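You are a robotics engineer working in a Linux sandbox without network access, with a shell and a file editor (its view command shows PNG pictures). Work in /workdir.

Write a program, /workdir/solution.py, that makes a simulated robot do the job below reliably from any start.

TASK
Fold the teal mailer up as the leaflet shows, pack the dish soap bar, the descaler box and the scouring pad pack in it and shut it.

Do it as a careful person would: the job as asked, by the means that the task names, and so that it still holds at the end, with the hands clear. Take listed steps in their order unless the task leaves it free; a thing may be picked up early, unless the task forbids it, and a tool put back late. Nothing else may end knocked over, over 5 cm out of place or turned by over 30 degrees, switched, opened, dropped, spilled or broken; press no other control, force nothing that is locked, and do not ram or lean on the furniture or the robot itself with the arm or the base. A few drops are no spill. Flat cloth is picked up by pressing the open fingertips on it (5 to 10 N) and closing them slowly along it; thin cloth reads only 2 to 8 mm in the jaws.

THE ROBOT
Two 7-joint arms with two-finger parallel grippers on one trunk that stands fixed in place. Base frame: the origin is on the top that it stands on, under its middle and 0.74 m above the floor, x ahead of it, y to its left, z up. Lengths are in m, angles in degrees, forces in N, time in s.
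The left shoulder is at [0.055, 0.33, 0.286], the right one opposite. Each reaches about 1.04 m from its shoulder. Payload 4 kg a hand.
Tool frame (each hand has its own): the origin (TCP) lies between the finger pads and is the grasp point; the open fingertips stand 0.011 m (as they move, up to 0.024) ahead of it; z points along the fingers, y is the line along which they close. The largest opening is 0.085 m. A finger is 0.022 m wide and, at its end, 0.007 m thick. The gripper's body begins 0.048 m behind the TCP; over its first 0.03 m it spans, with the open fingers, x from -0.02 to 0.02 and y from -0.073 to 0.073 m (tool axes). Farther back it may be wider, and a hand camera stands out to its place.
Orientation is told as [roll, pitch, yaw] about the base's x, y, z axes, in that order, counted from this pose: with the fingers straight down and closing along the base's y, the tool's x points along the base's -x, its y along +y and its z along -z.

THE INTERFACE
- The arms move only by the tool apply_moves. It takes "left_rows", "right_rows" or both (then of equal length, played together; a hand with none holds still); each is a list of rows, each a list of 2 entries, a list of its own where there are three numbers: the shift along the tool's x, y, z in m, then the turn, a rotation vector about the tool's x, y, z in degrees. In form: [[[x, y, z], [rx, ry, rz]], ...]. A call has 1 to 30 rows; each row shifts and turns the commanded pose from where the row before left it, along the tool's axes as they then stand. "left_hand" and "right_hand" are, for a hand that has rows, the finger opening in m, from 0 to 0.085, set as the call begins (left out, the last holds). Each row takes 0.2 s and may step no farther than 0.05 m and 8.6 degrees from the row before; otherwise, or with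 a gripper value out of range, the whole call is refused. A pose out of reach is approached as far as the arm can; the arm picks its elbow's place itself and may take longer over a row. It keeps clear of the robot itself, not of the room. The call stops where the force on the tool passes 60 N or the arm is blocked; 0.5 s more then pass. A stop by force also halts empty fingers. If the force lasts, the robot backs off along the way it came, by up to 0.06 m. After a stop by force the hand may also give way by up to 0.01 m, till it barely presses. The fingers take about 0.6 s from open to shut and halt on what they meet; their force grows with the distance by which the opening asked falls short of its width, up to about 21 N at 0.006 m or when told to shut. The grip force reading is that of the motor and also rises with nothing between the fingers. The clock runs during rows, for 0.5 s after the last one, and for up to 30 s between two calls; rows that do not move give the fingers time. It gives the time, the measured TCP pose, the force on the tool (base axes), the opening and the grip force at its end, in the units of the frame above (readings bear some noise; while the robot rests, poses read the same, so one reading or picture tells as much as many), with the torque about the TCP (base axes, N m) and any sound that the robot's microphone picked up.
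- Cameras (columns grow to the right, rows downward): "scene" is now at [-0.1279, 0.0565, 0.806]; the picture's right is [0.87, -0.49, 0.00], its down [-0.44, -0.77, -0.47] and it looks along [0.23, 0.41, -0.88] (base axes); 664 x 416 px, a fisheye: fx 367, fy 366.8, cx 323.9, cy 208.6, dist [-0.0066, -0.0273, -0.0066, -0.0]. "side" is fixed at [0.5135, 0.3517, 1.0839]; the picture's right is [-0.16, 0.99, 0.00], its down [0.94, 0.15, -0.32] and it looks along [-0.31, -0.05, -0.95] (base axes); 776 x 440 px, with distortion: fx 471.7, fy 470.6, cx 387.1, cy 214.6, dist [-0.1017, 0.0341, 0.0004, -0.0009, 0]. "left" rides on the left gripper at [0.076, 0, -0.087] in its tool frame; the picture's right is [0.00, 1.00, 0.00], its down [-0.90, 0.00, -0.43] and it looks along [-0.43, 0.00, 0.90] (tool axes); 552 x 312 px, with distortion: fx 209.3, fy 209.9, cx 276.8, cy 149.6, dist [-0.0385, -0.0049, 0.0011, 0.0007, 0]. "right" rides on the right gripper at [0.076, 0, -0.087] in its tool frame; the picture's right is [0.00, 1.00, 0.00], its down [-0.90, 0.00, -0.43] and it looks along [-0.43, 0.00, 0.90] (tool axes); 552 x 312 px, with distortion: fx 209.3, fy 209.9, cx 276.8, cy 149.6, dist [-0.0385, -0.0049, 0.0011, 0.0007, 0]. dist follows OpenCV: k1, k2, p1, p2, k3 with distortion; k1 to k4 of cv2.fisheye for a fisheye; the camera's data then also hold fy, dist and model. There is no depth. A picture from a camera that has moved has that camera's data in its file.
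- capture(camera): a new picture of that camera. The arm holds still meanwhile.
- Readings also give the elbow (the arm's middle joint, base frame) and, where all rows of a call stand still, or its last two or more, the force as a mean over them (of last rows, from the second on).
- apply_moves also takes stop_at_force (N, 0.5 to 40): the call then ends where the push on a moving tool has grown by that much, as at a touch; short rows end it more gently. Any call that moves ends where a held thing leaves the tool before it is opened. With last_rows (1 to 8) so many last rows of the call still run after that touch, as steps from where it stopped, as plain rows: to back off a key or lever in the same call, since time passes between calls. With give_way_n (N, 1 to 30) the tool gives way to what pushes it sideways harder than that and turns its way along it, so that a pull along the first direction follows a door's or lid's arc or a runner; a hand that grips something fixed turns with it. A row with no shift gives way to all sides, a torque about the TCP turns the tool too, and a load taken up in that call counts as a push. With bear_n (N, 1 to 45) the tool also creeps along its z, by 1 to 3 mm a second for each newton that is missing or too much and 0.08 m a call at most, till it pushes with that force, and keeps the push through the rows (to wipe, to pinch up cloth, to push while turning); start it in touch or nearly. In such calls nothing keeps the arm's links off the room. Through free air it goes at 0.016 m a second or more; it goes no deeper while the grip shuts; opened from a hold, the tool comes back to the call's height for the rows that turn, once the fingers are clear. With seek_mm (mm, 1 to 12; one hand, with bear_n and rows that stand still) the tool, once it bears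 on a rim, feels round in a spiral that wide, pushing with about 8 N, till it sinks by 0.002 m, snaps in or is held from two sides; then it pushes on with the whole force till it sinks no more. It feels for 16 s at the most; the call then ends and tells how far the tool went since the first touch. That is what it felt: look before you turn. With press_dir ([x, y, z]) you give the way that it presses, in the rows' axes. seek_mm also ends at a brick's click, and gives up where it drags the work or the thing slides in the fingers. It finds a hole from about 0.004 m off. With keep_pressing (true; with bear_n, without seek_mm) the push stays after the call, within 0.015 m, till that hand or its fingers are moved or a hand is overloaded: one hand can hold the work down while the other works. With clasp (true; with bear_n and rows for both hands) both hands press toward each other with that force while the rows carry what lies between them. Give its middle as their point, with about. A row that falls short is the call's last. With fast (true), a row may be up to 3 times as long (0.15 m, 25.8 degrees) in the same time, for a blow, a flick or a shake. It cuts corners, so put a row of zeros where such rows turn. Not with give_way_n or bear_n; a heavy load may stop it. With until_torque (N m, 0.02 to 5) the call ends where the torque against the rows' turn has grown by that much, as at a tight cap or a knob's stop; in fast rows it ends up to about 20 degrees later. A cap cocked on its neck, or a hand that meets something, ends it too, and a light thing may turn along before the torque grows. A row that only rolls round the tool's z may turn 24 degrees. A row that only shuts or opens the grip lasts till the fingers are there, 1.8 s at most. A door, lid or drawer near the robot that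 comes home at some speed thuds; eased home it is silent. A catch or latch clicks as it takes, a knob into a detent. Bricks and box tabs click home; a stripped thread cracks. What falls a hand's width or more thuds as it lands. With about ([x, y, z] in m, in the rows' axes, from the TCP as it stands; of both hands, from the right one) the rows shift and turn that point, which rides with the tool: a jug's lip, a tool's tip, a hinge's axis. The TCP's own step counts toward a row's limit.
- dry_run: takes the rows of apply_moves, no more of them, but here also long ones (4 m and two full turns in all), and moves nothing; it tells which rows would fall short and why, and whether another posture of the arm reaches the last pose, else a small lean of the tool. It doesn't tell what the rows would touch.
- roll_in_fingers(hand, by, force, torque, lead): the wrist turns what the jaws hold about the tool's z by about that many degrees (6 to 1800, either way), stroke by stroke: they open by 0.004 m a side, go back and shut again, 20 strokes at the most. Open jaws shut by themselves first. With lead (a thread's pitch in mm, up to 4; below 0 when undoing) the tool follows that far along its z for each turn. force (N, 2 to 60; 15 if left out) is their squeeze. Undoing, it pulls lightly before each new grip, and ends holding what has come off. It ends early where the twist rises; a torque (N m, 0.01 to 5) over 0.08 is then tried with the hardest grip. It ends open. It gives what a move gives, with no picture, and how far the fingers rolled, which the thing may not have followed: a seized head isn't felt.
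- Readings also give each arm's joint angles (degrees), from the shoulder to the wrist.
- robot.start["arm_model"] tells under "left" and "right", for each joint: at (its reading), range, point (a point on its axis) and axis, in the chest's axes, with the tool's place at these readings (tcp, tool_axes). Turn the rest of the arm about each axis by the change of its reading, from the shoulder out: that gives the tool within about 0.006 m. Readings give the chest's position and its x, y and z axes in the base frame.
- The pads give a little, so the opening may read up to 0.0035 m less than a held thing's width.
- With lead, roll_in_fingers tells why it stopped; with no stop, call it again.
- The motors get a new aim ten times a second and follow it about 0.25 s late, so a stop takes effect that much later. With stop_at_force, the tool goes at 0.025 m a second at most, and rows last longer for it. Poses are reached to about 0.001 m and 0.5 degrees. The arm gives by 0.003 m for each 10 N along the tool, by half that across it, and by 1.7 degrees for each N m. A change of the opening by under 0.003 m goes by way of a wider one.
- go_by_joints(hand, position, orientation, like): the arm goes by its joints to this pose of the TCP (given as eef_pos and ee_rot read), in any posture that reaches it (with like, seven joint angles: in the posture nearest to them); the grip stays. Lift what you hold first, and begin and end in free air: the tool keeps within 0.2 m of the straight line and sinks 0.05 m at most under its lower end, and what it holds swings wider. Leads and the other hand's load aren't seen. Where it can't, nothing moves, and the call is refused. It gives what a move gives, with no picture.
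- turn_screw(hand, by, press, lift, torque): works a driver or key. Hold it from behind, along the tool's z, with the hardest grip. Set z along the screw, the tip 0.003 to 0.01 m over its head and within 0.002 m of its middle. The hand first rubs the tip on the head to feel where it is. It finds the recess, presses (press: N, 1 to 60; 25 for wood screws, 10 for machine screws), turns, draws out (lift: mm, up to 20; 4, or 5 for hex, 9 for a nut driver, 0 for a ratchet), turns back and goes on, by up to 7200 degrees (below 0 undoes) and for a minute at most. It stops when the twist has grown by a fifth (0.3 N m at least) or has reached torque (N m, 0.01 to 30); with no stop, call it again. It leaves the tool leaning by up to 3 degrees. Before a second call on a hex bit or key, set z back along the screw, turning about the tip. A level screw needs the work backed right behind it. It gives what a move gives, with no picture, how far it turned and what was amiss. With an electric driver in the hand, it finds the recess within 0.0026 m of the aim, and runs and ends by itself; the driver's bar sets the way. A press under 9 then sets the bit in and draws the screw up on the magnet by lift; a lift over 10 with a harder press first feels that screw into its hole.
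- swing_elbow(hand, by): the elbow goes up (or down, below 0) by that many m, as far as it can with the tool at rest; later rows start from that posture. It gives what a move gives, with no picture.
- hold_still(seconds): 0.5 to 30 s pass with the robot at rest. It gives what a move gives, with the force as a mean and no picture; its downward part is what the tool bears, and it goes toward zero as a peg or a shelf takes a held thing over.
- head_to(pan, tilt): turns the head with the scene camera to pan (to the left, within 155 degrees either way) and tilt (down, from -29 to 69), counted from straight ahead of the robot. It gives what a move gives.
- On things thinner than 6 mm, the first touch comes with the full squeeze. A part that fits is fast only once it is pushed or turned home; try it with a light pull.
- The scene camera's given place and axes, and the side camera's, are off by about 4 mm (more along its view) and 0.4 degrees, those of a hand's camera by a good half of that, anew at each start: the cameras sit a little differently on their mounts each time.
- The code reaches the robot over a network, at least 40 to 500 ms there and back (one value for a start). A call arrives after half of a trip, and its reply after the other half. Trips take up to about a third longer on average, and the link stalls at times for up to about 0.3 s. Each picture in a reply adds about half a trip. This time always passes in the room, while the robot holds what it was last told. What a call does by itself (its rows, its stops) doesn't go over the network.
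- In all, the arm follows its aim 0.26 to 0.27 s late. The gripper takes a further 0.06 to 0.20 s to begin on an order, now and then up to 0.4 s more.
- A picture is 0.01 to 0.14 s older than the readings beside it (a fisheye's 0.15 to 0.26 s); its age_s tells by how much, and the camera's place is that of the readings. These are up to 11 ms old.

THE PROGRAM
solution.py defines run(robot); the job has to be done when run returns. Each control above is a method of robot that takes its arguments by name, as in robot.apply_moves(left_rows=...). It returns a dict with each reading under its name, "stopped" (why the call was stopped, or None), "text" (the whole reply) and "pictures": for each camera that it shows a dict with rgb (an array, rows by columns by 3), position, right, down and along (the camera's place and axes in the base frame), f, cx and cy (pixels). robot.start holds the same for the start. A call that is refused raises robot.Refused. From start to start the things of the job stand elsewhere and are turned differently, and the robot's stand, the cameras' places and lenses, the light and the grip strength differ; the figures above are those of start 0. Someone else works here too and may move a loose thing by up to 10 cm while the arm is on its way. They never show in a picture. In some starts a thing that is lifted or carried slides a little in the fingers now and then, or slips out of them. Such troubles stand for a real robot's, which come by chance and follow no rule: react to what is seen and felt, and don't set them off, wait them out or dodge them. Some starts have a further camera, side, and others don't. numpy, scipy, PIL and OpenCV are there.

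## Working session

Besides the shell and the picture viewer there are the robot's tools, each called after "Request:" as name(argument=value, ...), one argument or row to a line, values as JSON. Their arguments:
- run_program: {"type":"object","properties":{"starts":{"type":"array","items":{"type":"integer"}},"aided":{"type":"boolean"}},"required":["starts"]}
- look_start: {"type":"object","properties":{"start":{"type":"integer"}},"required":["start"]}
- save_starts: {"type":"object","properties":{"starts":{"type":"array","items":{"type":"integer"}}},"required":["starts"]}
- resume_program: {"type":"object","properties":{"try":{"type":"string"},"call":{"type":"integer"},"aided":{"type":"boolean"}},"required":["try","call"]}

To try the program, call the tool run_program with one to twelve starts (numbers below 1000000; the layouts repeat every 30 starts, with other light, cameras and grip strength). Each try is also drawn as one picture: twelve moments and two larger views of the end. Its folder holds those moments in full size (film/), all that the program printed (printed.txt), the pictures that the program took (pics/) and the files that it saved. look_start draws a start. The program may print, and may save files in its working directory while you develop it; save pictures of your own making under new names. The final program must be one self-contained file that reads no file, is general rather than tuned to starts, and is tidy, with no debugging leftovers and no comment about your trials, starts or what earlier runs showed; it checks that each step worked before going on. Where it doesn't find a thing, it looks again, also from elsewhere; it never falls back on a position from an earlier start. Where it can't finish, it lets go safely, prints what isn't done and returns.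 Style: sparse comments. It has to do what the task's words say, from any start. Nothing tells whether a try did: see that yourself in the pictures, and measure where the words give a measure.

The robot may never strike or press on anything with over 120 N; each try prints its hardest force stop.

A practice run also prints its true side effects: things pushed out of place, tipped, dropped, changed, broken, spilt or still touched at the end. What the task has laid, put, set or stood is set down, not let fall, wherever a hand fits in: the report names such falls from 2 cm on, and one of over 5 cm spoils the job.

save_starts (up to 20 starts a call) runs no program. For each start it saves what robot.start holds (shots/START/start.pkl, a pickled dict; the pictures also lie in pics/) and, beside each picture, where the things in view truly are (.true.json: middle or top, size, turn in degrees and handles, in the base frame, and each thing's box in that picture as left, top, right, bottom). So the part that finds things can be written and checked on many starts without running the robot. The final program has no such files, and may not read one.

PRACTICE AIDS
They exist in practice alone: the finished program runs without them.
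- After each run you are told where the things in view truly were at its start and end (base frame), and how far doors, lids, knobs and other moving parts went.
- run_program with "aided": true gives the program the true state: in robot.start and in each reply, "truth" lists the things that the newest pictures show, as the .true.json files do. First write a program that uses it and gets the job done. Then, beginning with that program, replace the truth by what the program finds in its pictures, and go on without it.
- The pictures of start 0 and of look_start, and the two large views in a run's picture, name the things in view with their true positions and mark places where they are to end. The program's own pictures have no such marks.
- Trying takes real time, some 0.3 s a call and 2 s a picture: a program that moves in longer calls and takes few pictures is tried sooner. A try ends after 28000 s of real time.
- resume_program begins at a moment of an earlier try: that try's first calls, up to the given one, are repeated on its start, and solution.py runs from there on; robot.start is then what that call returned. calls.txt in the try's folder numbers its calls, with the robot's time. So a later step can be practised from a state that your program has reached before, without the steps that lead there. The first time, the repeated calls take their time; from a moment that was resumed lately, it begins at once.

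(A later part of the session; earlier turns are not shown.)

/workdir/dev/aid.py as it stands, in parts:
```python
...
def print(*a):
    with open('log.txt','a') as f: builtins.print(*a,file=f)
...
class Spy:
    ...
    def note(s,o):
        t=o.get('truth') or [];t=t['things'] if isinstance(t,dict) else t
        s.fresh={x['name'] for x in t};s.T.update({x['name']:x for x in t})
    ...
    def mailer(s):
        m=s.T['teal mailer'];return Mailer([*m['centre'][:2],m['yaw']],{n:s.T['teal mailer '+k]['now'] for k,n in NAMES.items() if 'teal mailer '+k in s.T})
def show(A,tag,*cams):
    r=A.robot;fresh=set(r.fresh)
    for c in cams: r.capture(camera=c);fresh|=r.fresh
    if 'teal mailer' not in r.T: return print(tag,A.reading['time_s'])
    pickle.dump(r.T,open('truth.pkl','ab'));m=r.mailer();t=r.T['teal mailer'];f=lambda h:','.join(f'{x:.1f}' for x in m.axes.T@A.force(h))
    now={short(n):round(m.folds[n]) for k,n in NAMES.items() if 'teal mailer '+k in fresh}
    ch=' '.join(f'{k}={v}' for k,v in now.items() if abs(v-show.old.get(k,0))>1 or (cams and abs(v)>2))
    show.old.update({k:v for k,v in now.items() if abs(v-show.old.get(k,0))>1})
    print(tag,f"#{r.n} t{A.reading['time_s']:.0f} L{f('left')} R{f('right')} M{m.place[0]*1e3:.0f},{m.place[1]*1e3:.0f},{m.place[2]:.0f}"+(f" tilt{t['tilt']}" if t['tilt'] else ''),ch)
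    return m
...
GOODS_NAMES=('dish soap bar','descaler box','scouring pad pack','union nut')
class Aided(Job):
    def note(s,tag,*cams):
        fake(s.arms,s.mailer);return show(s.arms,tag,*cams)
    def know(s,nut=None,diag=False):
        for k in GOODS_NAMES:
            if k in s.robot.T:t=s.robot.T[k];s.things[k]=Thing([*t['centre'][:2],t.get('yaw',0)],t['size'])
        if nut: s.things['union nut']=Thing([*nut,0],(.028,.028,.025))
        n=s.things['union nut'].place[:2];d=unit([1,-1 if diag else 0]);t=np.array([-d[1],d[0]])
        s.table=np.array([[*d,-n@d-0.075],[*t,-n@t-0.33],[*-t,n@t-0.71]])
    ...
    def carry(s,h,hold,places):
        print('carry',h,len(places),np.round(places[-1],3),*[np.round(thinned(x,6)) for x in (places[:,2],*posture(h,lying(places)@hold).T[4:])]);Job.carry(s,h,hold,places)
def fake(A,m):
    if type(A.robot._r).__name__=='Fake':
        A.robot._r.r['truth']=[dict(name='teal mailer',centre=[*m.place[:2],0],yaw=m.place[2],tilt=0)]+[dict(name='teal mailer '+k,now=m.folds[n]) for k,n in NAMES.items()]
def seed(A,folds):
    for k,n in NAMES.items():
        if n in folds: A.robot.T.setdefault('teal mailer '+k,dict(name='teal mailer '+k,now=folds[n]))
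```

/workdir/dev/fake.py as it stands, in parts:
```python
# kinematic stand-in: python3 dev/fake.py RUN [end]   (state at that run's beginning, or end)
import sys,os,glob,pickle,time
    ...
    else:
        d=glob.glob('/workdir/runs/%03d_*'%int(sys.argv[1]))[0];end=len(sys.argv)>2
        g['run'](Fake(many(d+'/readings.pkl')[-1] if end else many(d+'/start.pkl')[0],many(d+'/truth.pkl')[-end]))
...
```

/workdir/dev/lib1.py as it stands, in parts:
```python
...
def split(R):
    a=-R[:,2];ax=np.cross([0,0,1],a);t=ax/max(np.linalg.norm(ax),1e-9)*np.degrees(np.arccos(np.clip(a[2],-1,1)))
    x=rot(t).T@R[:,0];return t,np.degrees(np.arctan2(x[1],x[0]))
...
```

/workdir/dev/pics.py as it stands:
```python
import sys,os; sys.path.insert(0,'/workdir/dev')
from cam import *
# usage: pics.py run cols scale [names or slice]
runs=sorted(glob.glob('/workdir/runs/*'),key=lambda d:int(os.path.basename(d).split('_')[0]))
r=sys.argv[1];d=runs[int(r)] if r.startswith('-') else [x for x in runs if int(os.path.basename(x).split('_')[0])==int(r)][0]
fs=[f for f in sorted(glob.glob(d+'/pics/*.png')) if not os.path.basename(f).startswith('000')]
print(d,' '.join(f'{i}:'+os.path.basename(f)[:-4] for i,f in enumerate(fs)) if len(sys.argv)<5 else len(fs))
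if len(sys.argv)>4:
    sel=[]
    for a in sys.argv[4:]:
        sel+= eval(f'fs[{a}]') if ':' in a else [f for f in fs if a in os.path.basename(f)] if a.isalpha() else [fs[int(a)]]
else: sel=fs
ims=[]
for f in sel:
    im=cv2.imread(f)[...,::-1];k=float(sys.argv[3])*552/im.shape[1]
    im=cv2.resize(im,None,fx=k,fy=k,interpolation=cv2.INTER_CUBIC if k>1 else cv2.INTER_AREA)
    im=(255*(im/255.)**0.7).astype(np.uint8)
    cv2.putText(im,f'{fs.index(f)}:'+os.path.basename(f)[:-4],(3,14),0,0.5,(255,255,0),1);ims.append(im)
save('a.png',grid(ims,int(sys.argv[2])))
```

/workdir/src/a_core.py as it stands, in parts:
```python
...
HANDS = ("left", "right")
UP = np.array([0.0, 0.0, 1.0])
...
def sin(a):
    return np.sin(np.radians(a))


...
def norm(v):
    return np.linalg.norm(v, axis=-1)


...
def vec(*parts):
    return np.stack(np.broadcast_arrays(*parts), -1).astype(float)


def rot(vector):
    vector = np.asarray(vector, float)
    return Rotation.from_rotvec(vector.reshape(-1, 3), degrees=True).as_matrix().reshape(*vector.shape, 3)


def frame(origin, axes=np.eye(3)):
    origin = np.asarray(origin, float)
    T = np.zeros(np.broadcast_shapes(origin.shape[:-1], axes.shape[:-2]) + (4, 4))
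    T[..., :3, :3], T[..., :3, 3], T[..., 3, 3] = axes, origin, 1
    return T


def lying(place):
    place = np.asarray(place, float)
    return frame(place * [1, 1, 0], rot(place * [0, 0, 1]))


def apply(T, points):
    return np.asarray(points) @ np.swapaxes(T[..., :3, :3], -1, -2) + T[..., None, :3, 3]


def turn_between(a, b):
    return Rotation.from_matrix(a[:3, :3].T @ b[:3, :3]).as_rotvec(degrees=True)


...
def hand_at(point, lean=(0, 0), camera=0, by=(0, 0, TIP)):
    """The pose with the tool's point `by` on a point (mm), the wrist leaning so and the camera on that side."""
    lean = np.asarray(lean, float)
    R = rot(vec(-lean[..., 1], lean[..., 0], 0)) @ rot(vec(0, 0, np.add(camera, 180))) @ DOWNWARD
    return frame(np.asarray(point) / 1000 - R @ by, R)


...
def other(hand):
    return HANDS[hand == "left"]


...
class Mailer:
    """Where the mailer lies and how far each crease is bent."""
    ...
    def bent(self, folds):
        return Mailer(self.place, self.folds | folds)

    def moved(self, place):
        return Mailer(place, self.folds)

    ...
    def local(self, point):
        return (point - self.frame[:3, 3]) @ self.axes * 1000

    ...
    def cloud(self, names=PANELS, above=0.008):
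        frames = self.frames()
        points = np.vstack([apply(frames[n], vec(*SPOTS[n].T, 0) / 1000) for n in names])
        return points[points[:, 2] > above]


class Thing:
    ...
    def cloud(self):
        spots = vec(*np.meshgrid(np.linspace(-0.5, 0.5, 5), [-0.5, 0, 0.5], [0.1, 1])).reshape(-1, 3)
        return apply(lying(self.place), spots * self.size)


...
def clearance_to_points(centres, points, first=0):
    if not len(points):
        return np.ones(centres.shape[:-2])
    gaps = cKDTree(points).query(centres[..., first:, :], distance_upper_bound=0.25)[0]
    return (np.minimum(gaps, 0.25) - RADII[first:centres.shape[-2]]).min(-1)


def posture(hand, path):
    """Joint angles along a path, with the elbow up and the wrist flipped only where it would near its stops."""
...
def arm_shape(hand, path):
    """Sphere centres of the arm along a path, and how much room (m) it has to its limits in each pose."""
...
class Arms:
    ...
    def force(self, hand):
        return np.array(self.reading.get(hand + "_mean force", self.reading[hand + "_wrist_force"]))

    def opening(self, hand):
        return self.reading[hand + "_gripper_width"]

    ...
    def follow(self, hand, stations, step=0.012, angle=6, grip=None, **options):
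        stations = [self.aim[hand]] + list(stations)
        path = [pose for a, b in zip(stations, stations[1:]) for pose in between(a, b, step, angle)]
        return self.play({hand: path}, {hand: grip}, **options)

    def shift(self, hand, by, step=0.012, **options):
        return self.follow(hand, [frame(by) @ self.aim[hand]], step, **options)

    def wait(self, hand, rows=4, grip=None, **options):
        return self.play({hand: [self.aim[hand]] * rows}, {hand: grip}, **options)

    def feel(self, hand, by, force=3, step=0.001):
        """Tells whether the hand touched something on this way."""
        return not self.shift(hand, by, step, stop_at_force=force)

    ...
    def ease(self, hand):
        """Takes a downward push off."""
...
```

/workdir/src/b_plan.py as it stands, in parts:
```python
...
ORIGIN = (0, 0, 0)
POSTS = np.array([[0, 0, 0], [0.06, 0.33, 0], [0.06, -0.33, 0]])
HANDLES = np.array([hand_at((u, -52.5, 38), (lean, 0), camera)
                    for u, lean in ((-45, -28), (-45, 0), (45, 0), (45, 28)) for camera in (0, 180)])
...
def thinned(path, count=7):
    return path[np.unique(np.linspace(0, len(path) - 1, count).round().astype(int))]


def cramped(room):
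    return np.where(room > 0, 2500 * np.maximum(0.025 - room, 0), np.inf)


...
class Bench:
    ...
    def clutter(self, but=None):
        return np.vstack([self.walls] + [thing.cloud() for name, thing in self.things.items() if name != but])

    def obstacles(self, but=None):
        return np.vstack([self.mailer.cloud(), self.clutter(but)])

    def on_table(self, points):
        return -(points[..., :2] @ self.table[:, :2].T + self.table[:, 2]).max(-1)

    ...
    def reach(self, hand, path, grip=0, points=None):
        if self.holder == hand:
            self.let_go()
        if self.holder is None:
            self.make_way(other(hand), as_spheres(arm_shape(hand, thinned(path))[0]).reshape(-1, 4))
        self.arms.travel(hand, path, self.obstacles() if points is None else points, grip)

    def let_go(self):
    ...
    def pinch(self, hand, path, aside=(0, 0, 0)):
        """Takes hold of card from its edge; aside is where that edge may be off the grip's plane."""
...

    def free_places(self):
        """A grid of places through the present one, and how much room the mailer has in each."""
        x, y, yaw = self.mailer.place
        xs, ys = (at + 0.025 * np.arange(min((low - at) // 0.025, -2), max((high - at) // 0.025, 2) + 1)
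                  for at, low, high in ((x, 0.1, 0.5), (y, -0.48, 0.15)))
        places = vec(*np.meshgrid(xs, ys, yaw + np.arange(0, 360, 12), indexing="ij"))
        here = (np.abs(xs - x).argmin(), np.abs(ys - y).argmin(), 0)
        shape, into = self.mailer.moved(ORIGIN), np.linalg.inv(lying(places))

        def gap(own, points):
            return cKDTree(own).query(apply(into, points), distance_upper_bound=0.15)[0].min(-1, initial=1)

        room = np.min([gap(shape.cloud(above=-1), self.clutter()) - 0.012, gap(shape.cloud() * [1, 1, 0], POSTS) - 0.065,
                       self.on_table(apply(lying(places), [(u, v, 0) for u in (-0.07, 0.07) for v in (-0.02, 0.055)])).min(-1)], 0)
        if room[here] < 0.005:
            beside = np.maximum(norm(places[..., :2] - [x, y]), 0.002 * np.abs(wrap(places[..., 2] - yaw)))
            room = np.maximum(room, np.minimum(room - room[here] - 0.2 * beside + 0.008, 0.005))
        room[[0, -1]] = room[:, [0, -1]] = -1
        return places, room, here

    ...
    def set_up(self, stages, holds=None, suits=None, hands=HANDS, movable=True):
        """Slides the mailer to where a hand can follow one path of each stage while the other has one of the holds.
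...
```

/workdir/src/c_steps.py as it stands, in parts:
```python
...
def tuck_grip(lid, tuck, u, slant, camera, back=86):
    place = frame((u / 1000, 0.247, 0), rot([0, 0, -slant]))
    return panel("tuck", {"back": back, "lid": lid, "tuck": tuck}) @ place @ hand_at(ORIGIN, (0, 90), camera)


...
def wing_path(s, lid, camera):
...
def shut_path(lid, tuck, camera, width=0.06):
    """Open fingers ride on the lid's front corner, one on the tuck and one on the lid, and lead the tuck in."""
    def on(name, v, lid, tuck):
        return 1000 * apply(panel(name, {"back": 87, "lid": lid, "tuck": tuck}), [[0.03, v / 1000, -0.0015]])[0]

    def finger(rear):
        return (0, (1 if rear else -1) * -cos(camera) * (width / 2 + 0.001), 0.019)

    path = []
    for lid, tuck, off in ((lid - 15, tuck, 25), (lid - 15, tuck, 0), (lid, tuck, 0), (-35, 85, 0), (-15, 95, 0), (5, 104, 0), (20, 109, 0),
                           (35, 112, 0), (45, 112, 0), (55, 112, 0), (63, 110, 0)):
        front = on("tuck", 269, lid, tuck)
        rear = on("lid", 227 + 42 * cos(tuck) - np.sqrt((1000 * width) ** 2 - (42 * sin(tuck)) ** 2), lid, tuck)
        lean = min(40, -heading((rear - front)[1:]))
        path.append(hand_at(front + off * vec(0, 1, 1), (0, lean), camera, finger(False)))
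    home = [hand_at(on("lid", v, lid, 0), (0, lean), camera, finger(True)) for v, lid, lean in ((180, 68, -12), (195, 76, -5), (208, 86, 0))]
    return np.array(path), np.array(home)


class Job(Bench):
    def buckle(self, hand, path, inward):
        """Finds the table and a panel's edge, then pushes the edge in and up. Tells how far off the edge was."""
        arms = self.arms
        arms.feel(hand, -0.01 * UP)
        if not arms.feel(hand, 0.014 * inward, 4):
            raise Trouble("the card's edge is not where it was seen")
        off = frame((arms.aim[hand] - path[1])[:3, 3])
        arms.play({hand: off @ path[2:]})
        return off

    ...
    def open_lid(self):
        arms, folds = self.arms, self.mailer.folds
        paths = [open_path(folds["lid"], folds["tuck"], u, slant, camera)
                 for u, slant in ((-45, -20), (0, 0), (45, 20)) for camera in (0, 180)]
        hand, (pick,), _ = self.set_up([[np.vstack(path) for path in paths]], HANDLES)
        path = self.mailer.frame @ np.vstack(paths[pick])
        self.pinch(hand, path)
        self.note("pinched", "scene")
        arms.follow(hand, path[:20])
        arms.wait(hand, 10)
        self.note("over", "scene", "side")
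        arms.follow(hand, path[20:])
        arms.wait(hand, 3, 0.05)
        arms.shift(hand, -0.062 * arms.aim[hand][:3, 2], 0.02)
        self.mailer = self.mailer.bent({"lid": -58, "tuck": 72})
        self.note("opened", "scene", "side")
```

```bash
cd /workdir; python3 - <<'E'
s=open('src/b_plan.py').read()
a=s.index('    def free_places');b=s.index('        if room[here] < 0.005')
s=s[:a]+'''    def room_at(self, places, folds=None):
        """How far the mailer would be from other things, the robot's posts and the table's edge."""
        shape, into = self.mailer.bent(folds or {}).moved(ORIGIN), np.linalg.inv(lying(places))

        def gap(own, points):
            return cKDTree(own).query(apply(into, points), distance_upper_bound=0.1)[0].min(-1, initial=1)

        foot = apply(lying(places), [(u, v, 0) for u in (-0.07, 0.07) for v in (-0.02, 0.055)])
        return np.min([gap(shape.cloud(above=-1), self.clutter()) - 0.012, gap(shape.cloud() * [1, 1, 0], POSTS) - 0.065,
                       self.on_table(foot).min(-1)], 0)

    def free_places(self):
        """A grid of places through the present one, and how much room the mailer has in each."""
        x, y, yaw = self.mailer.place
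        xs, ys = (at + 0.025 * np.arange(min((low - at) // 0.025, -2), max((high - at) // 0.025, 2) + 1)
                  for at, low, high in ((x, 0.1, 0.5), (y, -0.48, 0.15)))
        places = vec(*np.meshgrid(xs, ys, yaw + np.arange(0, 360, 12), indexing="ij"))
        here = (np.abs(xs - x).argmin(), np.abs(ys - y).argmin(), 0)
        room = self.room_at(places)
'''+s[b:]
s+='''
    def haul_path(self, hand, starts, ends, but):
        """The lowest good way for a held thing from one of these poses to its partner, and that pair's number."""
        points, t = self.obstacles(but), np.linspace(0, 1, 25)[:, None]
        vias = vec(*np.meshgrid(np.arange(0.1, 0.75, 0.1), np.arange(-0.4, 0.65, 0.1)), 0).reshape(-1, 1, 3)
        ways = []
        for i, (a, b) in enumerate(zip(starts, ends)):
            line = (1 - t) ** 2 * a[:3, 3] + 2 * t * (1 - t) * vias + t ** 2 * b[:3, 3]
            below = np.where(norm(line[..., None, :2] - points[:, :2]) < 0.095, points[:, 2], 0).max(-1)
            line[..., 2] = a[2, 3] + below + 0.015
            paths = frame(line, a[:3, :3] @ rot(turn_between(a, b) * t))
            centres, room = arm_shape(hand, paths)
            cost = (cramped(np.minimum(room, clearance_to_points(centres, points, 4)).min(-1)) + 300 * below.mean(-1)
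                    + 30 * norm(np.diff(line, axis=1)).sum(-1) + 600 * np.maximum(0.06 - self.on_table(line), 0).mean(-1))
            ways.append((cost.min() + 100 * (1 + a[2, 2]), i, paths[cost.argmin()]))
        cost, i, path = min(ways, default=(np.inf, None, None))
        return (i, path) if cost < np.inf else (None, None)
'''
open('src/b_plan.py','w').write(s)

s=open('src/c_steps.py').read()
s=s.replace("self.set_up([[np.vstack(path) for path in paths]], HANDLES)","""self.set_up([[np.vstack(path) for path in paths]], HANDLES,
                                       lambda places: self.room_at(places, {"lid": -100, "tuck": 100}) > 0.005)""")
s=s.replace('''

class Job(Bench):''','''

def grasp(lean):
    """Across a flat block, leaning along it."""
    return hand_at((-0.4 * lean, 0, 3 + 11 * abs(sin(lean))), (lean, 0), 0, (0, 0, 0.022))


class Job(Bench):''')
s+='''
    def pack(self, name, level):
        arms, thing = self.arms, self.things[name]
        holds = np.array([grasp(lean) for lean in (0, 12, -12, 24, -24) * 2])
        starts = lying(thing.place + vec(0, 0, np.repeat([0, 180], 5))) @ holds
        rooms = {hand: arm_shape(hand, starts[:, None])[1][:, 0] for hand in HANDS}
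        hand = max(HANDS, key=lambda h: min(rooms[h].max(), 0.02))
        holds, starts = holds[rooms[hand] > 0], starts[rooms[hand] > 0]
        ends = frame([0, 0.05 - thing.size[0] / 2 - 0.002, level], rot([0, 0, -90])) @ holds
        self.set_up([[np.array([frame(0.1 * UP) @ end, end]) for end in ends]], hands=[hand])
        self.let_go()
        self.see()
        ends = self.mailer.frame @ ends
        i, path = self.haul_path(hand, starts, ends, name)
        self.reach(hand, np.array([starts[i] @ frame([0, 0, -0.06]), starts[i], *path, ends[i]]), 0.07)
        arms.follow(hand, [starts[i]])
        before = arms.force(hand)
        arms.wait(hand, 4, 0)
        arms.follow(hand, path, 0.03, 8)
        arms.wait(hand, 6)
        self.note("carried %.4f %s" % (arms.opening(hand), np.round(arms.force(hand), 1)), hand)
        arms.feel(hand, (ends[i] - arms.aim[hand])[:3, 3] - 0.004 * UP, 3, 0.004)
        self.note("down %.4f" % (arms.pose(hand) - ends[i])[2, 3])
        arms.wait(hand, 3, thing.size[1] + 0.012)
        arms.shift(hand, -0.1 * arms.aim[hand][:3, 2], 0.025)
        del self.things[name]
        self.note("packed", hand)

    def fold_wing(self, s):
        arms, lid, tuck = self.arms, self.mailer.folds["lid"], self.mailer.folds["tuck"]
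        paths = [wing_path(s, lid, camera) for camera in (0, 180)]
        holds = np.array([tuck_grip(lid, tuck, -s * 35, -s * slant, camera) for slant in (0, 15, 28) for camera in (0, 180)])
        hand, (pick,), hold = self.set_up([[np.vstack(path) for path in paths]], holds)
        self.let_go()
        self.see()
        push, withdraw = (self.mailer.frame @ path for path in paths[pick])
        self.pinch(other(hand), [self.mailer.frame @ hold])
        self.holder, self.hold = other(hand), hold
        self.note("held", "scene")
        self.reach(hand, push)
        arms.follow(hand, push, 0.012, 8)
        arms.wait(hand, 10)
        self.note("wing", hand)
        arms.follow(hand, withdraw, 0.02)
        self.mailer = self.mailer.bent({("wing", s): 92})
        self.note("out", hand)
        self.let_go()
        self.note("free", "scene")

    def shut(self):
        arms, lid, tuck = self.arms, self.mailer.folds["lid"], self.mailer.folds["tuck"]
        paths = [shut_path(lid, tuck, camera) for camera in (0, 180)]
        hand, (pick,), _ = self.set_up([[np.vstack(path) for path in paths]])
        self.let_go()
        self.see()
        lead, home = (self.mailer.frame @ path for path in paths[pick])
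        self.reach(hand, np.vstack([lead, home]), 0.06)
        for i, pose in enumerate([*lead, *home]):
            arms.follow(hand, [pose], 0.008, 3)
            if i > 1:
                self.note(i, hand)
        arms.shift(hand, 0.06 * UP)
        self.note("end", hand, "scene")
'''
open('src/c_steps.py','w').write(s)
s=open('dev/aid.py').read()
s=s.replace("    def know(","""    def see(s):
        m=s.note('see','scene');s.mailer=s.mailer.moved(m.place)
    def know(""")
s=s.replace(",*[np.round(thinned(x,6)) for x in (places[:,2],*posture(h,lying(places)@hold).T[4:])]","")
s=s.replace("if abs(v-show.old.get(k,0))>1 or (cams and abs(v)>2))","if abs(v-show.old.get(k,0))>1)")
open('dev/aid.py','w').write(s)
s=open('dev/fake.py').read()
s=s.replace("end=len(sys.argv)>2","end=len(sys.argv)>2;os.system('rm -f *')")
open('dev/fake.py','w').write(s)
E
cat > dev/e27.py <<'E'
DONE={'front':88,'back':87,'lid':13,'tuck':-16}|{(n,s):a for s in(1,-1) for n,a in(('back ear',90),('front ear',90),('side',90),('top',80),('inner',100))}
@guard
def run(J):
    A=J.arms;seed(A,DONE);J.mailer=Mailer((0.249,-0.260,149),DONE);J.note('start','scene','side');J.know((0.31,0.32))
    J.holder,J.hold='left',HANDLES[6]
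    J.open_lid();z=0.003
    for k in GOODS_NAMES[:3]:
        h=J.things[k].size[2];J.pack(k,z);z+=h;print(np.round(A.robot.mailer().local(np.array(A.robot.T[k]['centre']))),A.robot.T[k]['yaw'])
    J.fold_wing(1);J.fold_wing(-1)
E
dev/mk e27; python3 dev/fake.py 53 end
```

```text
carry left 5 [  0.249  -0.185 497.   ]
set_up right [  0.249  -0.185 137.   ] [(1, 0.036)] (array([ 56., -52.,  59.]), array([ 0.47, -0.  ]), 0) 1.2 s
set_up left [  0.249  -0.185 137.   ] [(0, 0.082)] None 0.5 s
[ 446. -486.    9.] 57.0
set_up left [  0.249  -0.185 137.   ] [(1, 0.083)] None 0.4 s
[ 448. -111.    8.] 38.0
set_up left [  0.249  -0.185 137.   ] [(0, 0.04)] None 0.3 s
[ 409. -397.    8.] -179.0
carry left 9 [  0.299  -0.185 425.   ]
set_up left [ 0.299 -0.185 65.   ] [(0, 0.057)] (array([-35., 140., 165.]), array([-0.  , -0.17]), 0) 0.6 s
carry left 5 [  0.299  -0.185 113.   ]
set_up right [  0.299  -0.185 113.   ] [(0, 0.044)] (array([ 35., 140., 165.]), array([-0.  , -0.17]), 0) 0.6 s
6.9 s
```

Request:
resume_program(
  try="053_start20",
  call=417,
  aided=true,
)

```text
start 20: the program ran to its end; ended at 1313 s after 161 calls; force stops 0; side effects: none; picture: runs/055_start20/film.png
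truly, at the start (base frame, m): teal mailer middle [0.253, -0.019, 0.002], turned 93.0 degrees; dish soap bar middle [0.254, 0.475, 0.009], turned 57.0 degrees; teal mailer inside top [0.249, -0.02, 0.003], turned 93.0 degrees; descaler box middle [-0.003, 0.202, 0.008], turned 38.0 degrees; scouring pad pack middle [0.221, 0.384, 0.008], turned -179.0 degrees; teal mailer front wall middle [0.342, -0.015, 0.002], turned to -0.0 degrees (shut 90.0, open 0.0); teal mailer right front ear middle [0.335, 0.098, 0.002], turned to -0.0 degrees (shut 90.0, open 0.0); teal mailer left front ear middle [0.346, -0.128, 0.002], turned to -0.0 degrees (shut 90.0, open 0.0); teal mailer right outer wall middle [0.247, 0.11, 0.002], turned to -0.0 degrees (shut 90.0, open 0.0); teal mailer right wall top middle [0.245, 0.15, 0.002], turned to 0.0 degrees (shut 90.0, open 0.0); teal mailer left outer wall middle [0.26, -0.149, 0.002], turned to -0.0 degrees (shut 90.0, open 0.0); teal mailer back wall middle [0.164, -0.024, 0.002], turned to -0.0 degrees (shut 90.0, open 0.0); teal mailer right inner wall middle [0.243, 0.189, 0.002], turned to 0.0 degrees (shut 90.0, open 0.0); teal mailer right back ear middle [0.16, 0.089, 0.002], turned to 0.0 degrees (shut 90.0, open 0.0); teal mailer left wall top middle [0.262, -0.189, 0.002], turned to 0.0 degrees (shut 90.0, open 0.0); teal mailer left back ear middle [0.171, -0.137, 0.002], turned to 0.0 degrees (shut 90.0, open 0.0)
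truly, at the end (base frame, m): teal mailer middle [0.299, -0.21, 0.002], turned 101.0 degrees; dish soap bar middle [0.295, -0.212, 0.012], turned 11.0 degrees; teal mailer inside top [0.296, -0.211, 0.003], turned 101.0 degrees; descaler box middle [0.3, -0.21, 0.028], turned 11.0 degrees; scouring pad pack middle [0.298, -0.211, 0.044], turned -169.0 degrees; teal mailer left lid wing middle [0.227, -0.306, 0.123], turned to 92.2 degrees (shut 90.0, open 0.0); teal mailer tuck flap middle [0.16, -0.237, 0.158], turned to 69.8 degrees (shut 90.0, open 0.0); teal mailer left wall top middle [0.316, -0.299, 0.075], turned to 78.8 degrees (shut 90.0, open 0.0); teal mailer lid middle [0.198, -0.229, 0.1], turned to -54.1 degrees (shut 90.0, open 0.0); teal mailer left outer wall middle [0.317, -0.302, 0.038], turned to 89.7 degrees (shut 90.0, open 0.0); teal mailer right lid wing middle [0.196, -0.147, 0.123], turned to 92.1 degrees (shut 90.0, open 0.0); teal mailer left inner wall middle [0.316, -0.295, 0.04], turned to 100.6 degrees (shut 90.0, open 0.0); teal mailer back wall middle [0.244, -0.22, 0.038], turned to 84.3 degrees (shut 90.0, open 0.0); teal mailer front wall middle [0.351, -0.2, 0.038], turned to 89.7 degrees (shut 90.0, open 0.0); teal mailer right wall top middle [0.283, -0.121, 0.075], turned to 78.6 degrees (shut 90.0, open 0.0); teal mailer right back ear middle [0.25, -0.128, 0.039], turned to 89.5 degrees (shut 90.0, open 0.0)
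truly, parts that move: teal mailer front wall turns from 90 (shut) to 0 (open) degrees: -0 at the start, -0 to 91 on the way, 89.7 at the end; teal mailer right front ear turns from 90 (shut) to 0 (open) degrees: -0 at the start, -0 to 89.5 on the way, 89.5 at the end; teal mailer left front ear turns from 90 (shut) to 0 (open) degrees: -0 at the start, -5.7 to 153.7 on the way, 89.5 at the end; teal mailer right outer wall turns from 90 (shut) to 0 (open) degrees: -0 at the start, -0 to 89.7 on the way, 89.7 at the end; teal mailer right wall top turns from 90 (shut) to 0 (open) degrees: 0 at the start, 0 to 79.7 on the way, 78.6 at the end; teal mailer left outer wall turns from 90 (shut) to 0 (open) degrees: -0 at the start, -0 to 90.4 on the way, 89.7 at the end; teal mailer back wall turns from 90 (shut) to 0 (open) degrees: -0 at the start, -0 to 87.8 on the way, 84.3 at the end; teal mailer right inner wall turns from 90 (shut) to 0 (open) degrees: 0 at the start, 0 to 100.7 on the way, 100.7 at the end
```

```bash
cd /workdir; dev/log; python3 dev/pics.py -1 3 0.8 left right
```

```text
/workdir/runs/055_start20 578 1313.2 s capture
start #2 t990 L-0.6,0.6,0.4 R-0.3,0.7,0.9 M249,-260,149 fr=90 fe+=90 s+=90 t+=79 i+=100 fe-=90 be-=90 w-=-17 s-=90 t-=79 i-=100
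carry left 5 [  0.249  -0.185 497.   ]
set_up right [  0.249  -0.185 137.   ] [(1, 0.036)] (array([ 56., -52.,  59.]), array([ 0.47, -0.  ]), 0) 17.1 s
pinched #13 t1012 L-0.2,0.6,-0.3 R0.3,-0.3,0.5 M249,-184,137 tilt1 ba=87 li=12 tu=-15
over #17 t1020 L2.1,-4.5,0.3 R-2.0,4.4,1.1 M250,-181,137 tilt1 ba=82 li=-100 tu=131
opened #22 t1026 L-0.1,0.3,-0.6 R-1.5,-1.1,-0.3 M249,-184,137 tilt1 ba=84 li=-55 tu=71
set_up left [  0.249  -0.185 137.   ] [(0, 0.082)] None 0.4 s
see #26 t1032 L0.1,0.8,-0.1 R-0.3,0.2,-0.5 M249,-184,137 
carried 0.0461 [-0.2 -0.  -0.6] #38 t1058 L0.1,0.2,-0.6 R-0.1,0.0,-0.1 M249,-184,137 
down -0.0003 #39 t1065 L0.1,0.1,1.2 R-0.0,-0.3,-0.2 M249,-184,137 
packed #42 t1068 L-0.3,-0.4,0.6 R-0.1,0.3,-0.2 M249,-184,137 
[-0.  6. 12.] 47.0
set_up left [  0.249  -0.184 137.   ] [(1, 0.083)] None 0.3 s
see #43 t1068 L-0.3,-0.4,0.6 R-0.1,0.3,-0.2 M249,-184,137 
carried 0.0446 [-0.1  0.1 -0.7] #61 t1112 L0.1,-0.0,-0.7 R0.1,0.3,0.0 M249,-184,137 
down -0.0002 #62 t1118 L0.0,0.4,-0.4 R-0.5,0.7,0.1 M249,-184,137 
packed #65 t1121 L-0.4,-0.1,-0.2 R-0.4,-0.5,0.7 M249,-184,137 be+=90
[ 0.  1. 28.] 47.0
set_up left [  0.249  -0.184 137.   ] [(0, 0.041)] None 0.3 s
see #66 t1121 L-0.4,-0.1,-0.2 R-0.4,-0.5,0.7 M249,-184,137 
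carried 0.0471 [-0.1  0.1  0. ] #79 t1155 L0.1,-0.0,0.0 R-0.1,-0.2,-0.1 M249,-184,137 
down -0.0006 #80 t1160 L0.4,0.2,1.1 R0.1,-0.4,0.2 M249,-184,137 
packed #83 t1163 L0.3,-0.4,-0.3 R0.4,0.1,0.2 M249,-184,137 
[-1.  4. 44.] -133.0
carry left 9 [  0.299  -0.184 425.   ]
set_up left [ 0.299 -0.184 65.   ] [(0, 0.057)] (array([-35., 140., 165.]), array([-0.  , -0.17]), 0) 21.2 s
see #96 t1189 L-0.5,1.4,0.2 R0.6,-0.4,0.4 M299,-184,65 
held #107 t1208 L-0.0,-0.1,0.1 R0.1,0.5,0.2 M299,-184,65 
wing #114 t1223 L2.5,-1.7,3.0 R-2.6,1.0,0.1 M299,-185,65 w+=164
out #116 t1226 L0.4,0.1,-0.6 R1.0,1.2,0.3 M299,-184,65 w+=92
free #120 t1230 L-0.6,-0.3,0.3 R-0.5,-0.2,-0.6 M299,-184,65 
carry left 5 [  0.299  -0.209 101.   ]
set_up right [  0.299  -0.209 101.   ] [(0, 0.026)] (array([ 35., 140., 165.]), array([-0.  , -0.17]), 0) 21.5 s
see #137 t1264 L0.4,0.3,-0.1 R0.2,-0.0,0.4 M299,-209,101 
held #147 t1284 L0.1,0.1,0.1 R0.1,-0.1,0.2 M299,-209,101 
wing #155 t1306 L2.9,0.6,0.1 R-3.1,-1.4,2.6 M300,-209,101 w-=163
out #157 t1309 L-0.3,0.9,0.7 R0.2,0.2,0.1 M299,-210,101 w-=92
free #161 t1313 L-0.7,-0.7,-0.7 R-1.1,0.8,0.6 M299,-210,101 
/workdir/runs/055_start20 27
```

```bash
cd /workdir; cat > dev/e28.py <<'E'
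DONE={'front':88,'back':85,'lid':-55,'tuck':70}|{(n,s):a for s in(1,-1) for n,a in(('back ear',90),('front ear',90),('side',90),('top',80),('inner',100),('wing',92))}
@guard
def run(J):
    A=J.arms;seed(A,DONE);J.mailer=Mailer((0.299,-0.210,101),DONE);J.note('start','scene');J.know((0.31,0.32))
    for k in GOODS_NAMES[:3]:J.things.pop(k,0)
    J.shut()
E
dev/mk e28; python3 dev/fake.py 55 end; python3 - <<'E'
exec(open('/workdir/solution.py').read().split('import builtins')[0])
for p in np.vstack(shut_path(-55,70,0)): print(np.round(apply(p,[[0,.031,.019],[0,-.031,.019]])[:,1:]*1000).ravel(),round(np.degrees(np.arcsin(-p[1,2]))),end='; ')
E
```

```text
carry left 7 [  0.299  -0.21  389.   ]
set_up right [ 0.299 -0.21  29.   ] [(0, 0.03)] None 0.8 s
1.2 s
[183. 171. 230. 131.] 40; [158. 146. 205. 106.] 40; [136. 169. 183. 129.] 40; [ 89. 184. 137. 144.] 40; [ 47. 182.  95. 142.] 40; [ 12. 166.  59. 126.] 40; [ -8. 148.  45. 116.] 31; [-24. 127.  36. 109.] 17; [-32. 113.  30. 105.] 7; [-37.  97.  25. 100.] -3; [-41.  84.  20.  96.] -12; [-54.  86.   7.  99.] -12; [-72.  90. -10.  96.] -5; [-88.  86. -26.  86.] 0; 
```

Request:
resume_program(
  try="055_start20",
  call=578,
  aided=true,
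)

```text
start 20: the program ran to its end; ended at 1403 s after 58 calls; force stops 0; side effects: none; picture: runs/056_start20/film.png
truly, at the start (base frame, m): teal mailer middle [0.253, -0.019, 0.002], turned 93.0 degrees; dish soap bar middle [0.254, 0.475, 0.009], turned 57.0 degrees; teal mailer inside top [0.249, -0.02, 0.003], turned 93.0 degrees; descaler box middle [-0.003, 0.202, 0.008], turned 38.0 degrees; scouring pad pack middle [0.221, 0.384, 0.008], turned -179.0 degrees; teal mailer front wall middle [0.342, -0.015, 0.002], turned to -0.0 degrees (shut 90.0, open 0.0); teal mailer right front ear middle [0.335, 0.098, 0.002], turned to -0.0 degrees (shut 90.0, open 0.0); teal mailer left front ear middle [0.346, -0.128, 0.002], turned to -0.0 degrees (shut 90.0, open 0.0); teal mailer right outer wall middle [0.247, 0.11, 0.002], turned to -0.0 degrees (shut 90.0, open 0.0); teal mailer right wall top middle [0.245, 0.15, 0.002], turned to 0.0 degrees (shut 90.0, open 0.0); teal mailer left outer wall middle [0.26, -0.149, 0.002], turned to -0.0 degrees (shut 90.0, open 0.0); teal mailer back wall middle [0.164, -0.024, 0.002], turned to -0.0 degrees (shut 90.0, open 0.0); teal mailer right inner wall middle [0.243, 0.189, 0.002], turned to 0.0 degrees (shut 90.0, open 0.0); teal mailer right back ear middle [0.16, 0.089, 0.002], turned to 0.0 degrees (shut 90.0, open 0.0); teal mailer left wall top middle [0.262, -0.189, 0.002], turned to 0.0 degrees (shut 90.0, open 0.0); teal mailer left back ear middle [0.171, -0.137, 0.002], turned to 0.0 degrees (shut 90.0, open 0.0)
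truly, at the end (base frame, m): teal mailer middle [0.313, -0.238, 0.002], turned 25.0 degrees; dish soap bar middle [0.31, -0.234, 0.012], turned -64.0 degrees; teal mailer inside top [0.311, -0.234, 0.003], turned 25.0 degrees; descaler box middle [0.312, -0.238, 0.028], turned -65.0 degrees; scouring pad pack middle [0.311, -0.236, 0.044], turned 115.0 degrees; teal mailer lid middle [0.31, -0.231, 0.102], turned to 56.7 degrees (shut 90.0, open 0.0); teal mailer tuck flap middle [0.331, -0.276, 0.096], turned to 109.5 degrees (shut 90.0, open 0.0); teal mailer right lid wing middle [0.389, -0.208, 0.078], turned to 91.9 degrees (shut 90.0, open 0.0); teal mailer right wall top middle [0.394, -0.199, 0.075], turned to 78.3 degrees (shut 90.0, open 0.0); teal mailer front wall middle [0.336, -0.285, 0.038], turned to 90.0 degrees (shut 90.0, open 0.0); teal mailer right inner wall middle [0.391, -0.201, 0.04], turned to 101.0 degrees (shut 90.0, open 0.0); teal mailer right outer wall middle [0.397, -0.198, 0.038], turned to 89.7 degrees (shut 90.0, open 0.0); teal mailer left lid wing middle [0.242, -0.278, 0.078], turned to 91.9 degrees (shut 90.0, open 0.0); teal mailer back wall middle [0.291, -0.191, 0.038], turned to 91.1 degrees (shut 90.0, open 0.0); teal mailer left wall top middle [0.232, -0.277, 0.075], turned to 78.5 degrees (shut 90.0, open 0.0); teal mailer left inner wall middle [0.235, -0.275, 0.04], turned to 100.9 degrees (shut 90.0, open 0.0)
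truly, parts that move: teal mailer front wall turns from 90 (shut) to 0 (open) degrees: -0 at the start, -0 to 90 on the way, 90 at the end; teal mailer right front ear turns from 90 (shut) to 0 (open) degrees: -0 at the start, -0 to -0 on the way, -0 at the end; teal mailer left front ear turns from 90 (shut) to 0 (open) degrees: -0 at the start, -0 to 89.5 on the way, 89.5 at the end; teal mailer right outer wall turns from 90 (shut) to 0 (open) degrees: -0 at the start, -0 to 89.7 on the way, 89.7 at the end; teal mailer right wall top turns from 90 (shut) to 0 (open) degrees: 0 at the start, 0 to 78.9 on the way, 78.3 at the end; teal mailer left outer wall turns from 90 (shut) to 0 (open) degrees: -0 at the start, -0 to 89.7 on the way, 89.7 at the end; teal mailer back wall turns from 90 (shut) to 0 (open) degrees: -0 at the start, -0 to 91.1 on the way, 91.1 at the end; teal mailer right inner wall turns from 90 (shut) to 0 (open) degrees: 0 at the start, 0 to 101 on the way, 101 at the end
```

```bash
cd /workdir; dev/log; python3 dev/pics.py -1 4 0.65 right
```

```text
/workdir/runs/056_start20 636 1402.5 s capture
start #1 t1313 L-0.8,0.3,0.3 R-0.8,0.3,0.9 M299,-210,101 fr=90 ba=84 li=-54 tu=70 w+=92 t+=79 fe-=90 w-=92 s-=90 t-=79 i-=101
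carry left 7 [  0.299  -0.21  389.   ]
set_up right [ 0.299 -0.21  29.   ] [(0, 0.03)] None 30.0 s
see #19 t1357 L-0.0,0.6,0.4 R0.1,1.0,0.6 M297,-210,29 i+=101
2 #33 t1383 L0.7,-0.3,-0.7 R-0.2,0.5,1.3 M297,-210,29 li=-48 be+=90 s+=90
3 #35 t1385 L-0.3,0.5,-0.3 R0.2,0.8,0.7 M297,-210,29 li=-29 tu=82
4 #37 t1387 L-0.1,0.2,-0.7 R-0.5,-0.3,0.8 M299,-212,28 li=-13 tu=94
5 #39 t1389 L-0.4,-0.7,0.6 R-1.3,0.1,0.5 M299,-212,28 li=6 tu=103
6 #41 t1390 L-0.5,0.1,0.1 R-0.5,0.1,1.0 M299,-212,28 li=22 tu=107
7 #43 t1392 L-0.4,-0.7,0.2 R0.1,-0.9,1.7 M299,-212,28 li=36 tu=113
8 #45 t1394 L0.1,0.5,-0.2 R-0.0,0.1,1.8 M299,-212,28 li=45
9 #47 t1395 L-0.4,-0.0,0.3 R0.6,-0.3,2.2 M299,-212,28 li=54
10 #49 t1396 L-0.1,0.7,0.0 R-0.8,0.4,3.1 M299,-212,28 ba=86 li=62
11 #51 t1398 L-0.9,-0.4,-0.2 R-1.7,1.4,2.2 M301,-217,29 ba=90 li=57 tu=108
   >> stopped in row 3 (right hand): the held thing left the tool; the commanded pose is now the measured one
12 #53 t1399 L-0.2,-0.4,-0.1 R0.3,-0.7,1.6 M305,-224,28 
13 #55 t1400 L-0.3,-0.2,-0.1 R0.9,1.8,2.9 M313,-238,26 li=76 tu=102
end #58 t1402 L-0.1,0.6,0.5 R1.2,0.2,0.3 M313,-238,25 li=57 tu=110
/workdir/runs/056_start20 17
```

View /workdir/v/a.png

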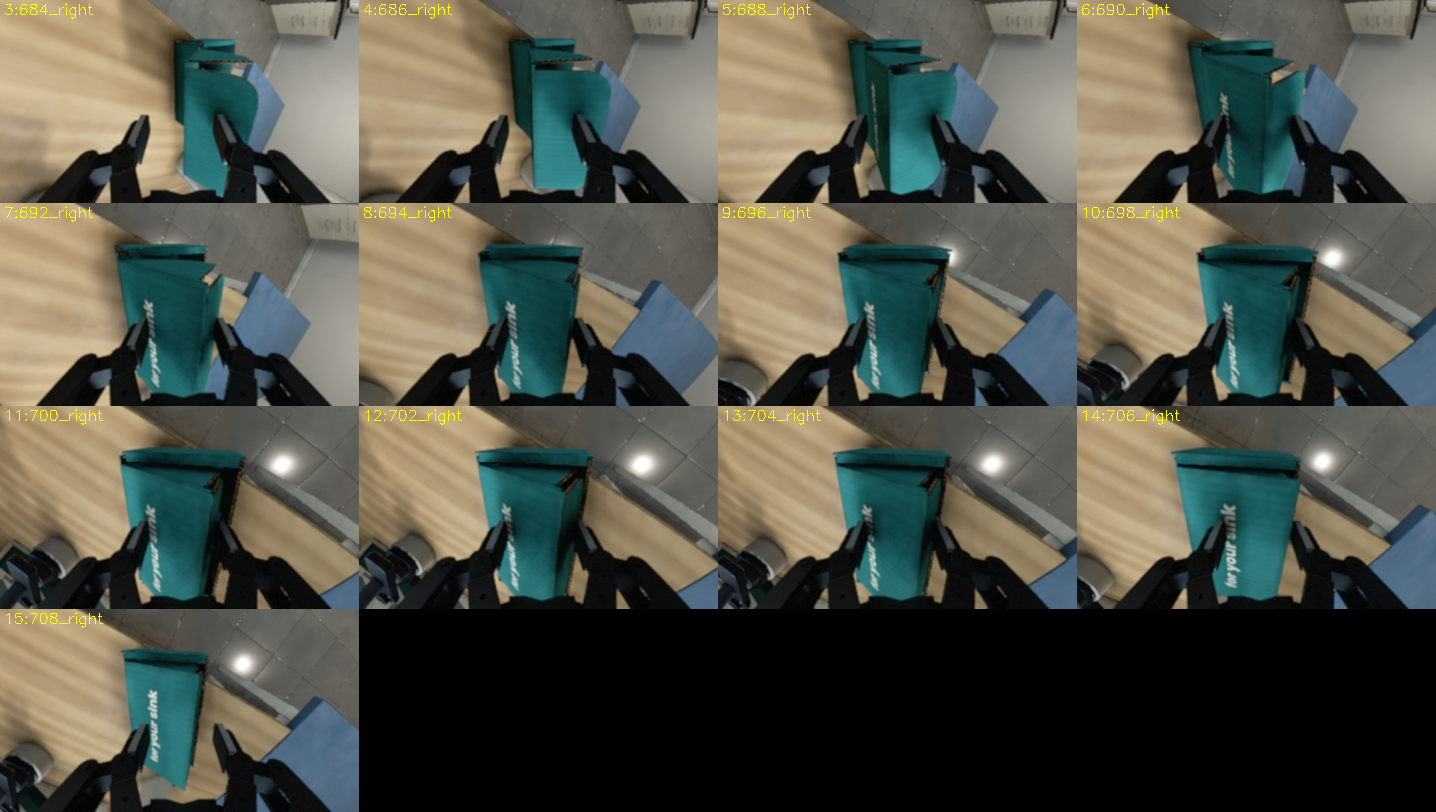

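```bash
cd /workdir; python3 - <<'E'
s=open('src/c_steps.py').read()
s=s.replace('''    home = [hand_at(on("lid", v, lid, 0), (0, lean), camera, finger(True)) for v, lid, lean in ((180, 68, -12), (195, 76, -5), (208, 86, 0))]''',
'''    home = [hand_at(on("lid", 168, lid, 0), (0, lean), camera, finger(True)) for lid, lean in ((70, -8), (80, -2), (90, 4))]''')
open('src/c_steps.py','w').write(s)
E
cat > dev/e29.py <<'E'
@guard
def run(J):
    A=J.arms;J.mailer=Mailer((0.297,-0.210,29));h='right'
    for i,p in enumerate(J.mailer.frame@shut_path(-55,70,0)[1]):
        A.follow(h,[p],0.004,2) or A.follow(h,[p],0.004,2);J.note(i,h)
    for n in (5,10,15):
        A.wait(h,8,bear_n=n);J.note(f'{n} {A.pose(h)[2,3]-.019:.4f} {A.opening(h)}',h)
    A.ease(h);A.shift(h,UP*.06);A.shift(h,UP*.02);J.note('up',h);A.reading=J.robot.hold_still(seconds=15);J.note('later',h,'scene','side')
E
dev/mk e29
```

```text
(no output)
```

Request:
resume_program(
  try="056_start20",
  call=627,
  aided=true,
)

```text
start 20: the program ran to its end; ended at 1427 s after 20 calls; force stops 0; side effects: none; picture: runs/057_start20/film.png
truly, at the start (base frame, m): teal mailer middle [0.253, -0.019, 0.002], turned 93.0 degrees; dish soap bar middle [0.254, 0.475, 0.009], turned 57.0 degrees; teal mailer inside top [0.249, -0.02, 0.003], turned 93.0 degrees; descaler box middle [-0.003, 0.202, 0.008], turned 38.0 degrees; scouring pad pack middle [0.221, 0.384, 0.008], turned -179.0 degrees; teal mailer front wall middle [0.342, -0.015, 0.002], turned to -0.0 degrees (shut 90.0, open 0.0); teal mailer right front ear middle [0.335, 0.098, 0.002], turned to -0.0 degrees (shut 90.0, open 0.0); teal mailer left front ear middle [0.346, -0.128, 0.002], turned to -0.0 degrees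 (shut 90.0, open 0.0); teal mailer right outer wall middle [0.247, 0.11, 0.002], turned to -0.0 degrees (shut 90.0, open 0.0); teal mailer right wall top middle [0.245, 0.15, 0.002], turned to 0.0 degrees (shut 90.0, open 0.0); teal mailer left outer wall middle [0.26, -0.149, 0.002], turned to -0.0 degrees (shut 90.0, open 0.0); teal mailer back wall middle [0.164, -0.024, 0.002], turned to -0.0 degrees (shut 90.0, open 0.0); teal mailer right inner wall middle [0.243, 0.189, 0.002], turned to 0.0 degrees (shut 90.0, open 0.0); teal mailer right back ear middle [0.16, 0.089, 0.002], turned to 0.0 degrees (shut 90.0, open 0.0); teal mailer left wall top middle [0.262, -0.189, 0.002], turned to 0.0 degrees (shut 90.0, open 0.0); teal mailer left back ear middle [0.171, -0.137, 0.002], turned to 0.0 degrees (shut 90.0, open 0.0)
truly, at the end (base frame, m): teal mailer middle [0.299, -0.212, 0.002], turned 28.0 degrees; dish soap bar middle [0.296, -0.208, 0.012], turned -62.0 degrees; teal mailer inside top [0.297, -0.208, 0.003], turned 28.0 degrees; descaler box middle [0.299, -0.212, 0.028], turned -62.0 degrees; scouring pad pack middle [0.297, -0.21, 0.044], turned 118.0 degrees; teal mailer lid middle [0.295, -0.203, 0.096], turned to 67.3 degrees (shut 90.0, open 0.0); teal mailer tuck flap middle [0.319, -0.249, 0.086], turned to 103.6 degrees (shut 90.0, open 0.0); teal mailer right lid wing middle [0.371, -0.175, 0.072], turned to 92.0 degrees (shut 90.0, open 0.0); teal mailer right wall top middle [0.379, -0.169, 0.075], turned to 78.5 degrees (shut 90.0, open 0.0); teal mailer front wall middle [0.324, -0.258, 0.038], turned to 90.0 degrees (shut 90.0, open 0.0); teal mailer right outer wall middle [0.382, -0.168, 0.038], turned to 89.7 degrees (shut 90.0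, open 0.0); teal mailer back wall middle [0.274, -0.164, 0.038], turned to 87.3 degrees (shut 90.0, open 0.0); teal mailer left lid wing middle [0.228, -0.25, 0.072], turned to 91.9 degrees (shut 90.0, open 0.0); teal mailer left wall top middle [0.219, -0.254, 0.075], turned to 78.7 degrees (shut 90.0, open 0.0); teal mailer left inner wall middle [0.223, -0.252, 0.04], turned to 100.7 degrees (shut 90.0, open 0.0); teal mailer left outer wall middle [0.217, -0.255, 0.038], turned to 89.7 degrees (shut 90.0, open 0.0)
truly, parts that move: teal mailer front wall turns from 90 (shut) to 0 (open) degrees: -0 at the start, -0 to 90 on the way, 90 at the end; teal mailer right front ear turns from 90 (shut) to 0 (open) degrees: -0 at the start, -0 to -0 on the way, -0 at the end; teal mailer left front ear turns from 90 (shut) to 0 (open) degrees: -0 at the start, -0 to -0 on the way, -0 at the end; teal mailer right outer wall turns from 90 (shut) to 0 (open) degrees: -0 at the start, -0 to 89.7 on the way, 89.7 at the end; teal mailer right wall top turns from 90 (shut) to 0 (open) degrees: 0 at the start, 0 to 78.6 on the way, 78.5 at the end; teal mailer left outer wall turns from 90 (shut) to 0 (open) degrees: -0 at the start, -0 to 89.7 on the way, 89.7 at the end; teal mailer back wall turns from 90 (shut) to 0 (open) degrees: -0 at the start, -0 to 87.3 on the way, 87.3 at the end; teal mailer right inner wall turns from 90 (shut) to 0 (open) degrees: 0 at the start, 0 to 100.8 on the way, 100.8 at the end
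```

```bash
cd /workdir; dev/log; python3 dev/pics.py -1 3 0.8 2 5 7
```

```text
/workdir/runs/057_start20 647 1427.1 s capture
0 #2 t1398 L0.3,0.6,-0.5 R-0.9,-1.5,5.2 M299,-212,28 fr=90 ba=87 li=65 tu=109 w+=92 s+=90 t+=78 i+=101 w-=92 t-=79 i-=101
1 #4 t1399 L0.3,-0.1,-0.5 R-1.4,-2.0,5.5 M299,-212,28 li=74 tu=103
2 #6 t1401 L-0.3,0.9,-0.3 R-2.4,0.7,14.8 M299,-212,28 li=77
5 0.0879 0.0614 #8 t1403 L-0.1,-0.1,0.1 R-0.7,-1.3,7.4 M299,-212,28 tu=100
10 0.0873 0.0617 #10 t1405 L-0.2,-0.1,-0.0 R-1.6,-1.3,9.4 M299,-212,28 
15 0.0860 0.064 #12 t1408 L0.0,-0.2,-0.1 R-2.4,0.1,14.1 M299,-212,28 
   >> stopped in row 3 (right hand): the held thing left the tool; the commanded pose is now the measured one
up #16 t1411 L-0.2,0.2,-0.2 R-0.5,-0.2,-0.8 M299,-212,28 li=67 tu=104
later #20 t1427 L0.1,-0.0,0.0 R-0.1,0.0,0.0 M299,-212,28 s-=90
/workdir/runs/057_start20 11
```

View /workdir/v/a.png

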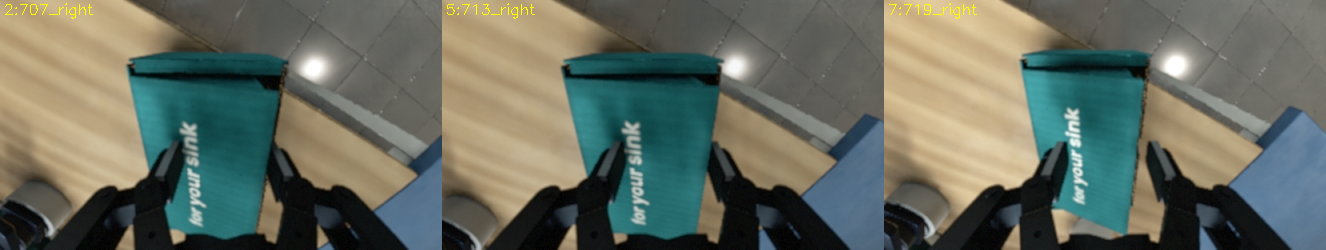

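```bash
cd /workdir; cat > dev/e29.py <<'E'
@guard
def run(J):
    A=J.arms;J.mailer=Mailer((0.299,-0.212,28));h='right';T=J.mailer.frame
    A.wait(h,4,0);A.follow(h,T@hand_at([(0,-22,135),(0,-22,115)],(0,0),0))
    for v,z in ((-25,100),(-26,90),(-27,80)):
        A.follow(h,[T@hand_at((0,v,z),(0,0),0)],0.003,stop_at_force=12);J.note(z,h)
    for n in (5,12):
        A.wait(h,8,bear_n=n);J.note(f'{n} {A.pose(h)[2,3]-.024:.4f}',h)
    A.ease(h);A.shift(h,UP*.06);J.note('up',h);A.reading=J.robot.hold_still(seconds=15);J.note('later',h,'scene','side')
E
dev/mk e29
```

```text
(no output)
```

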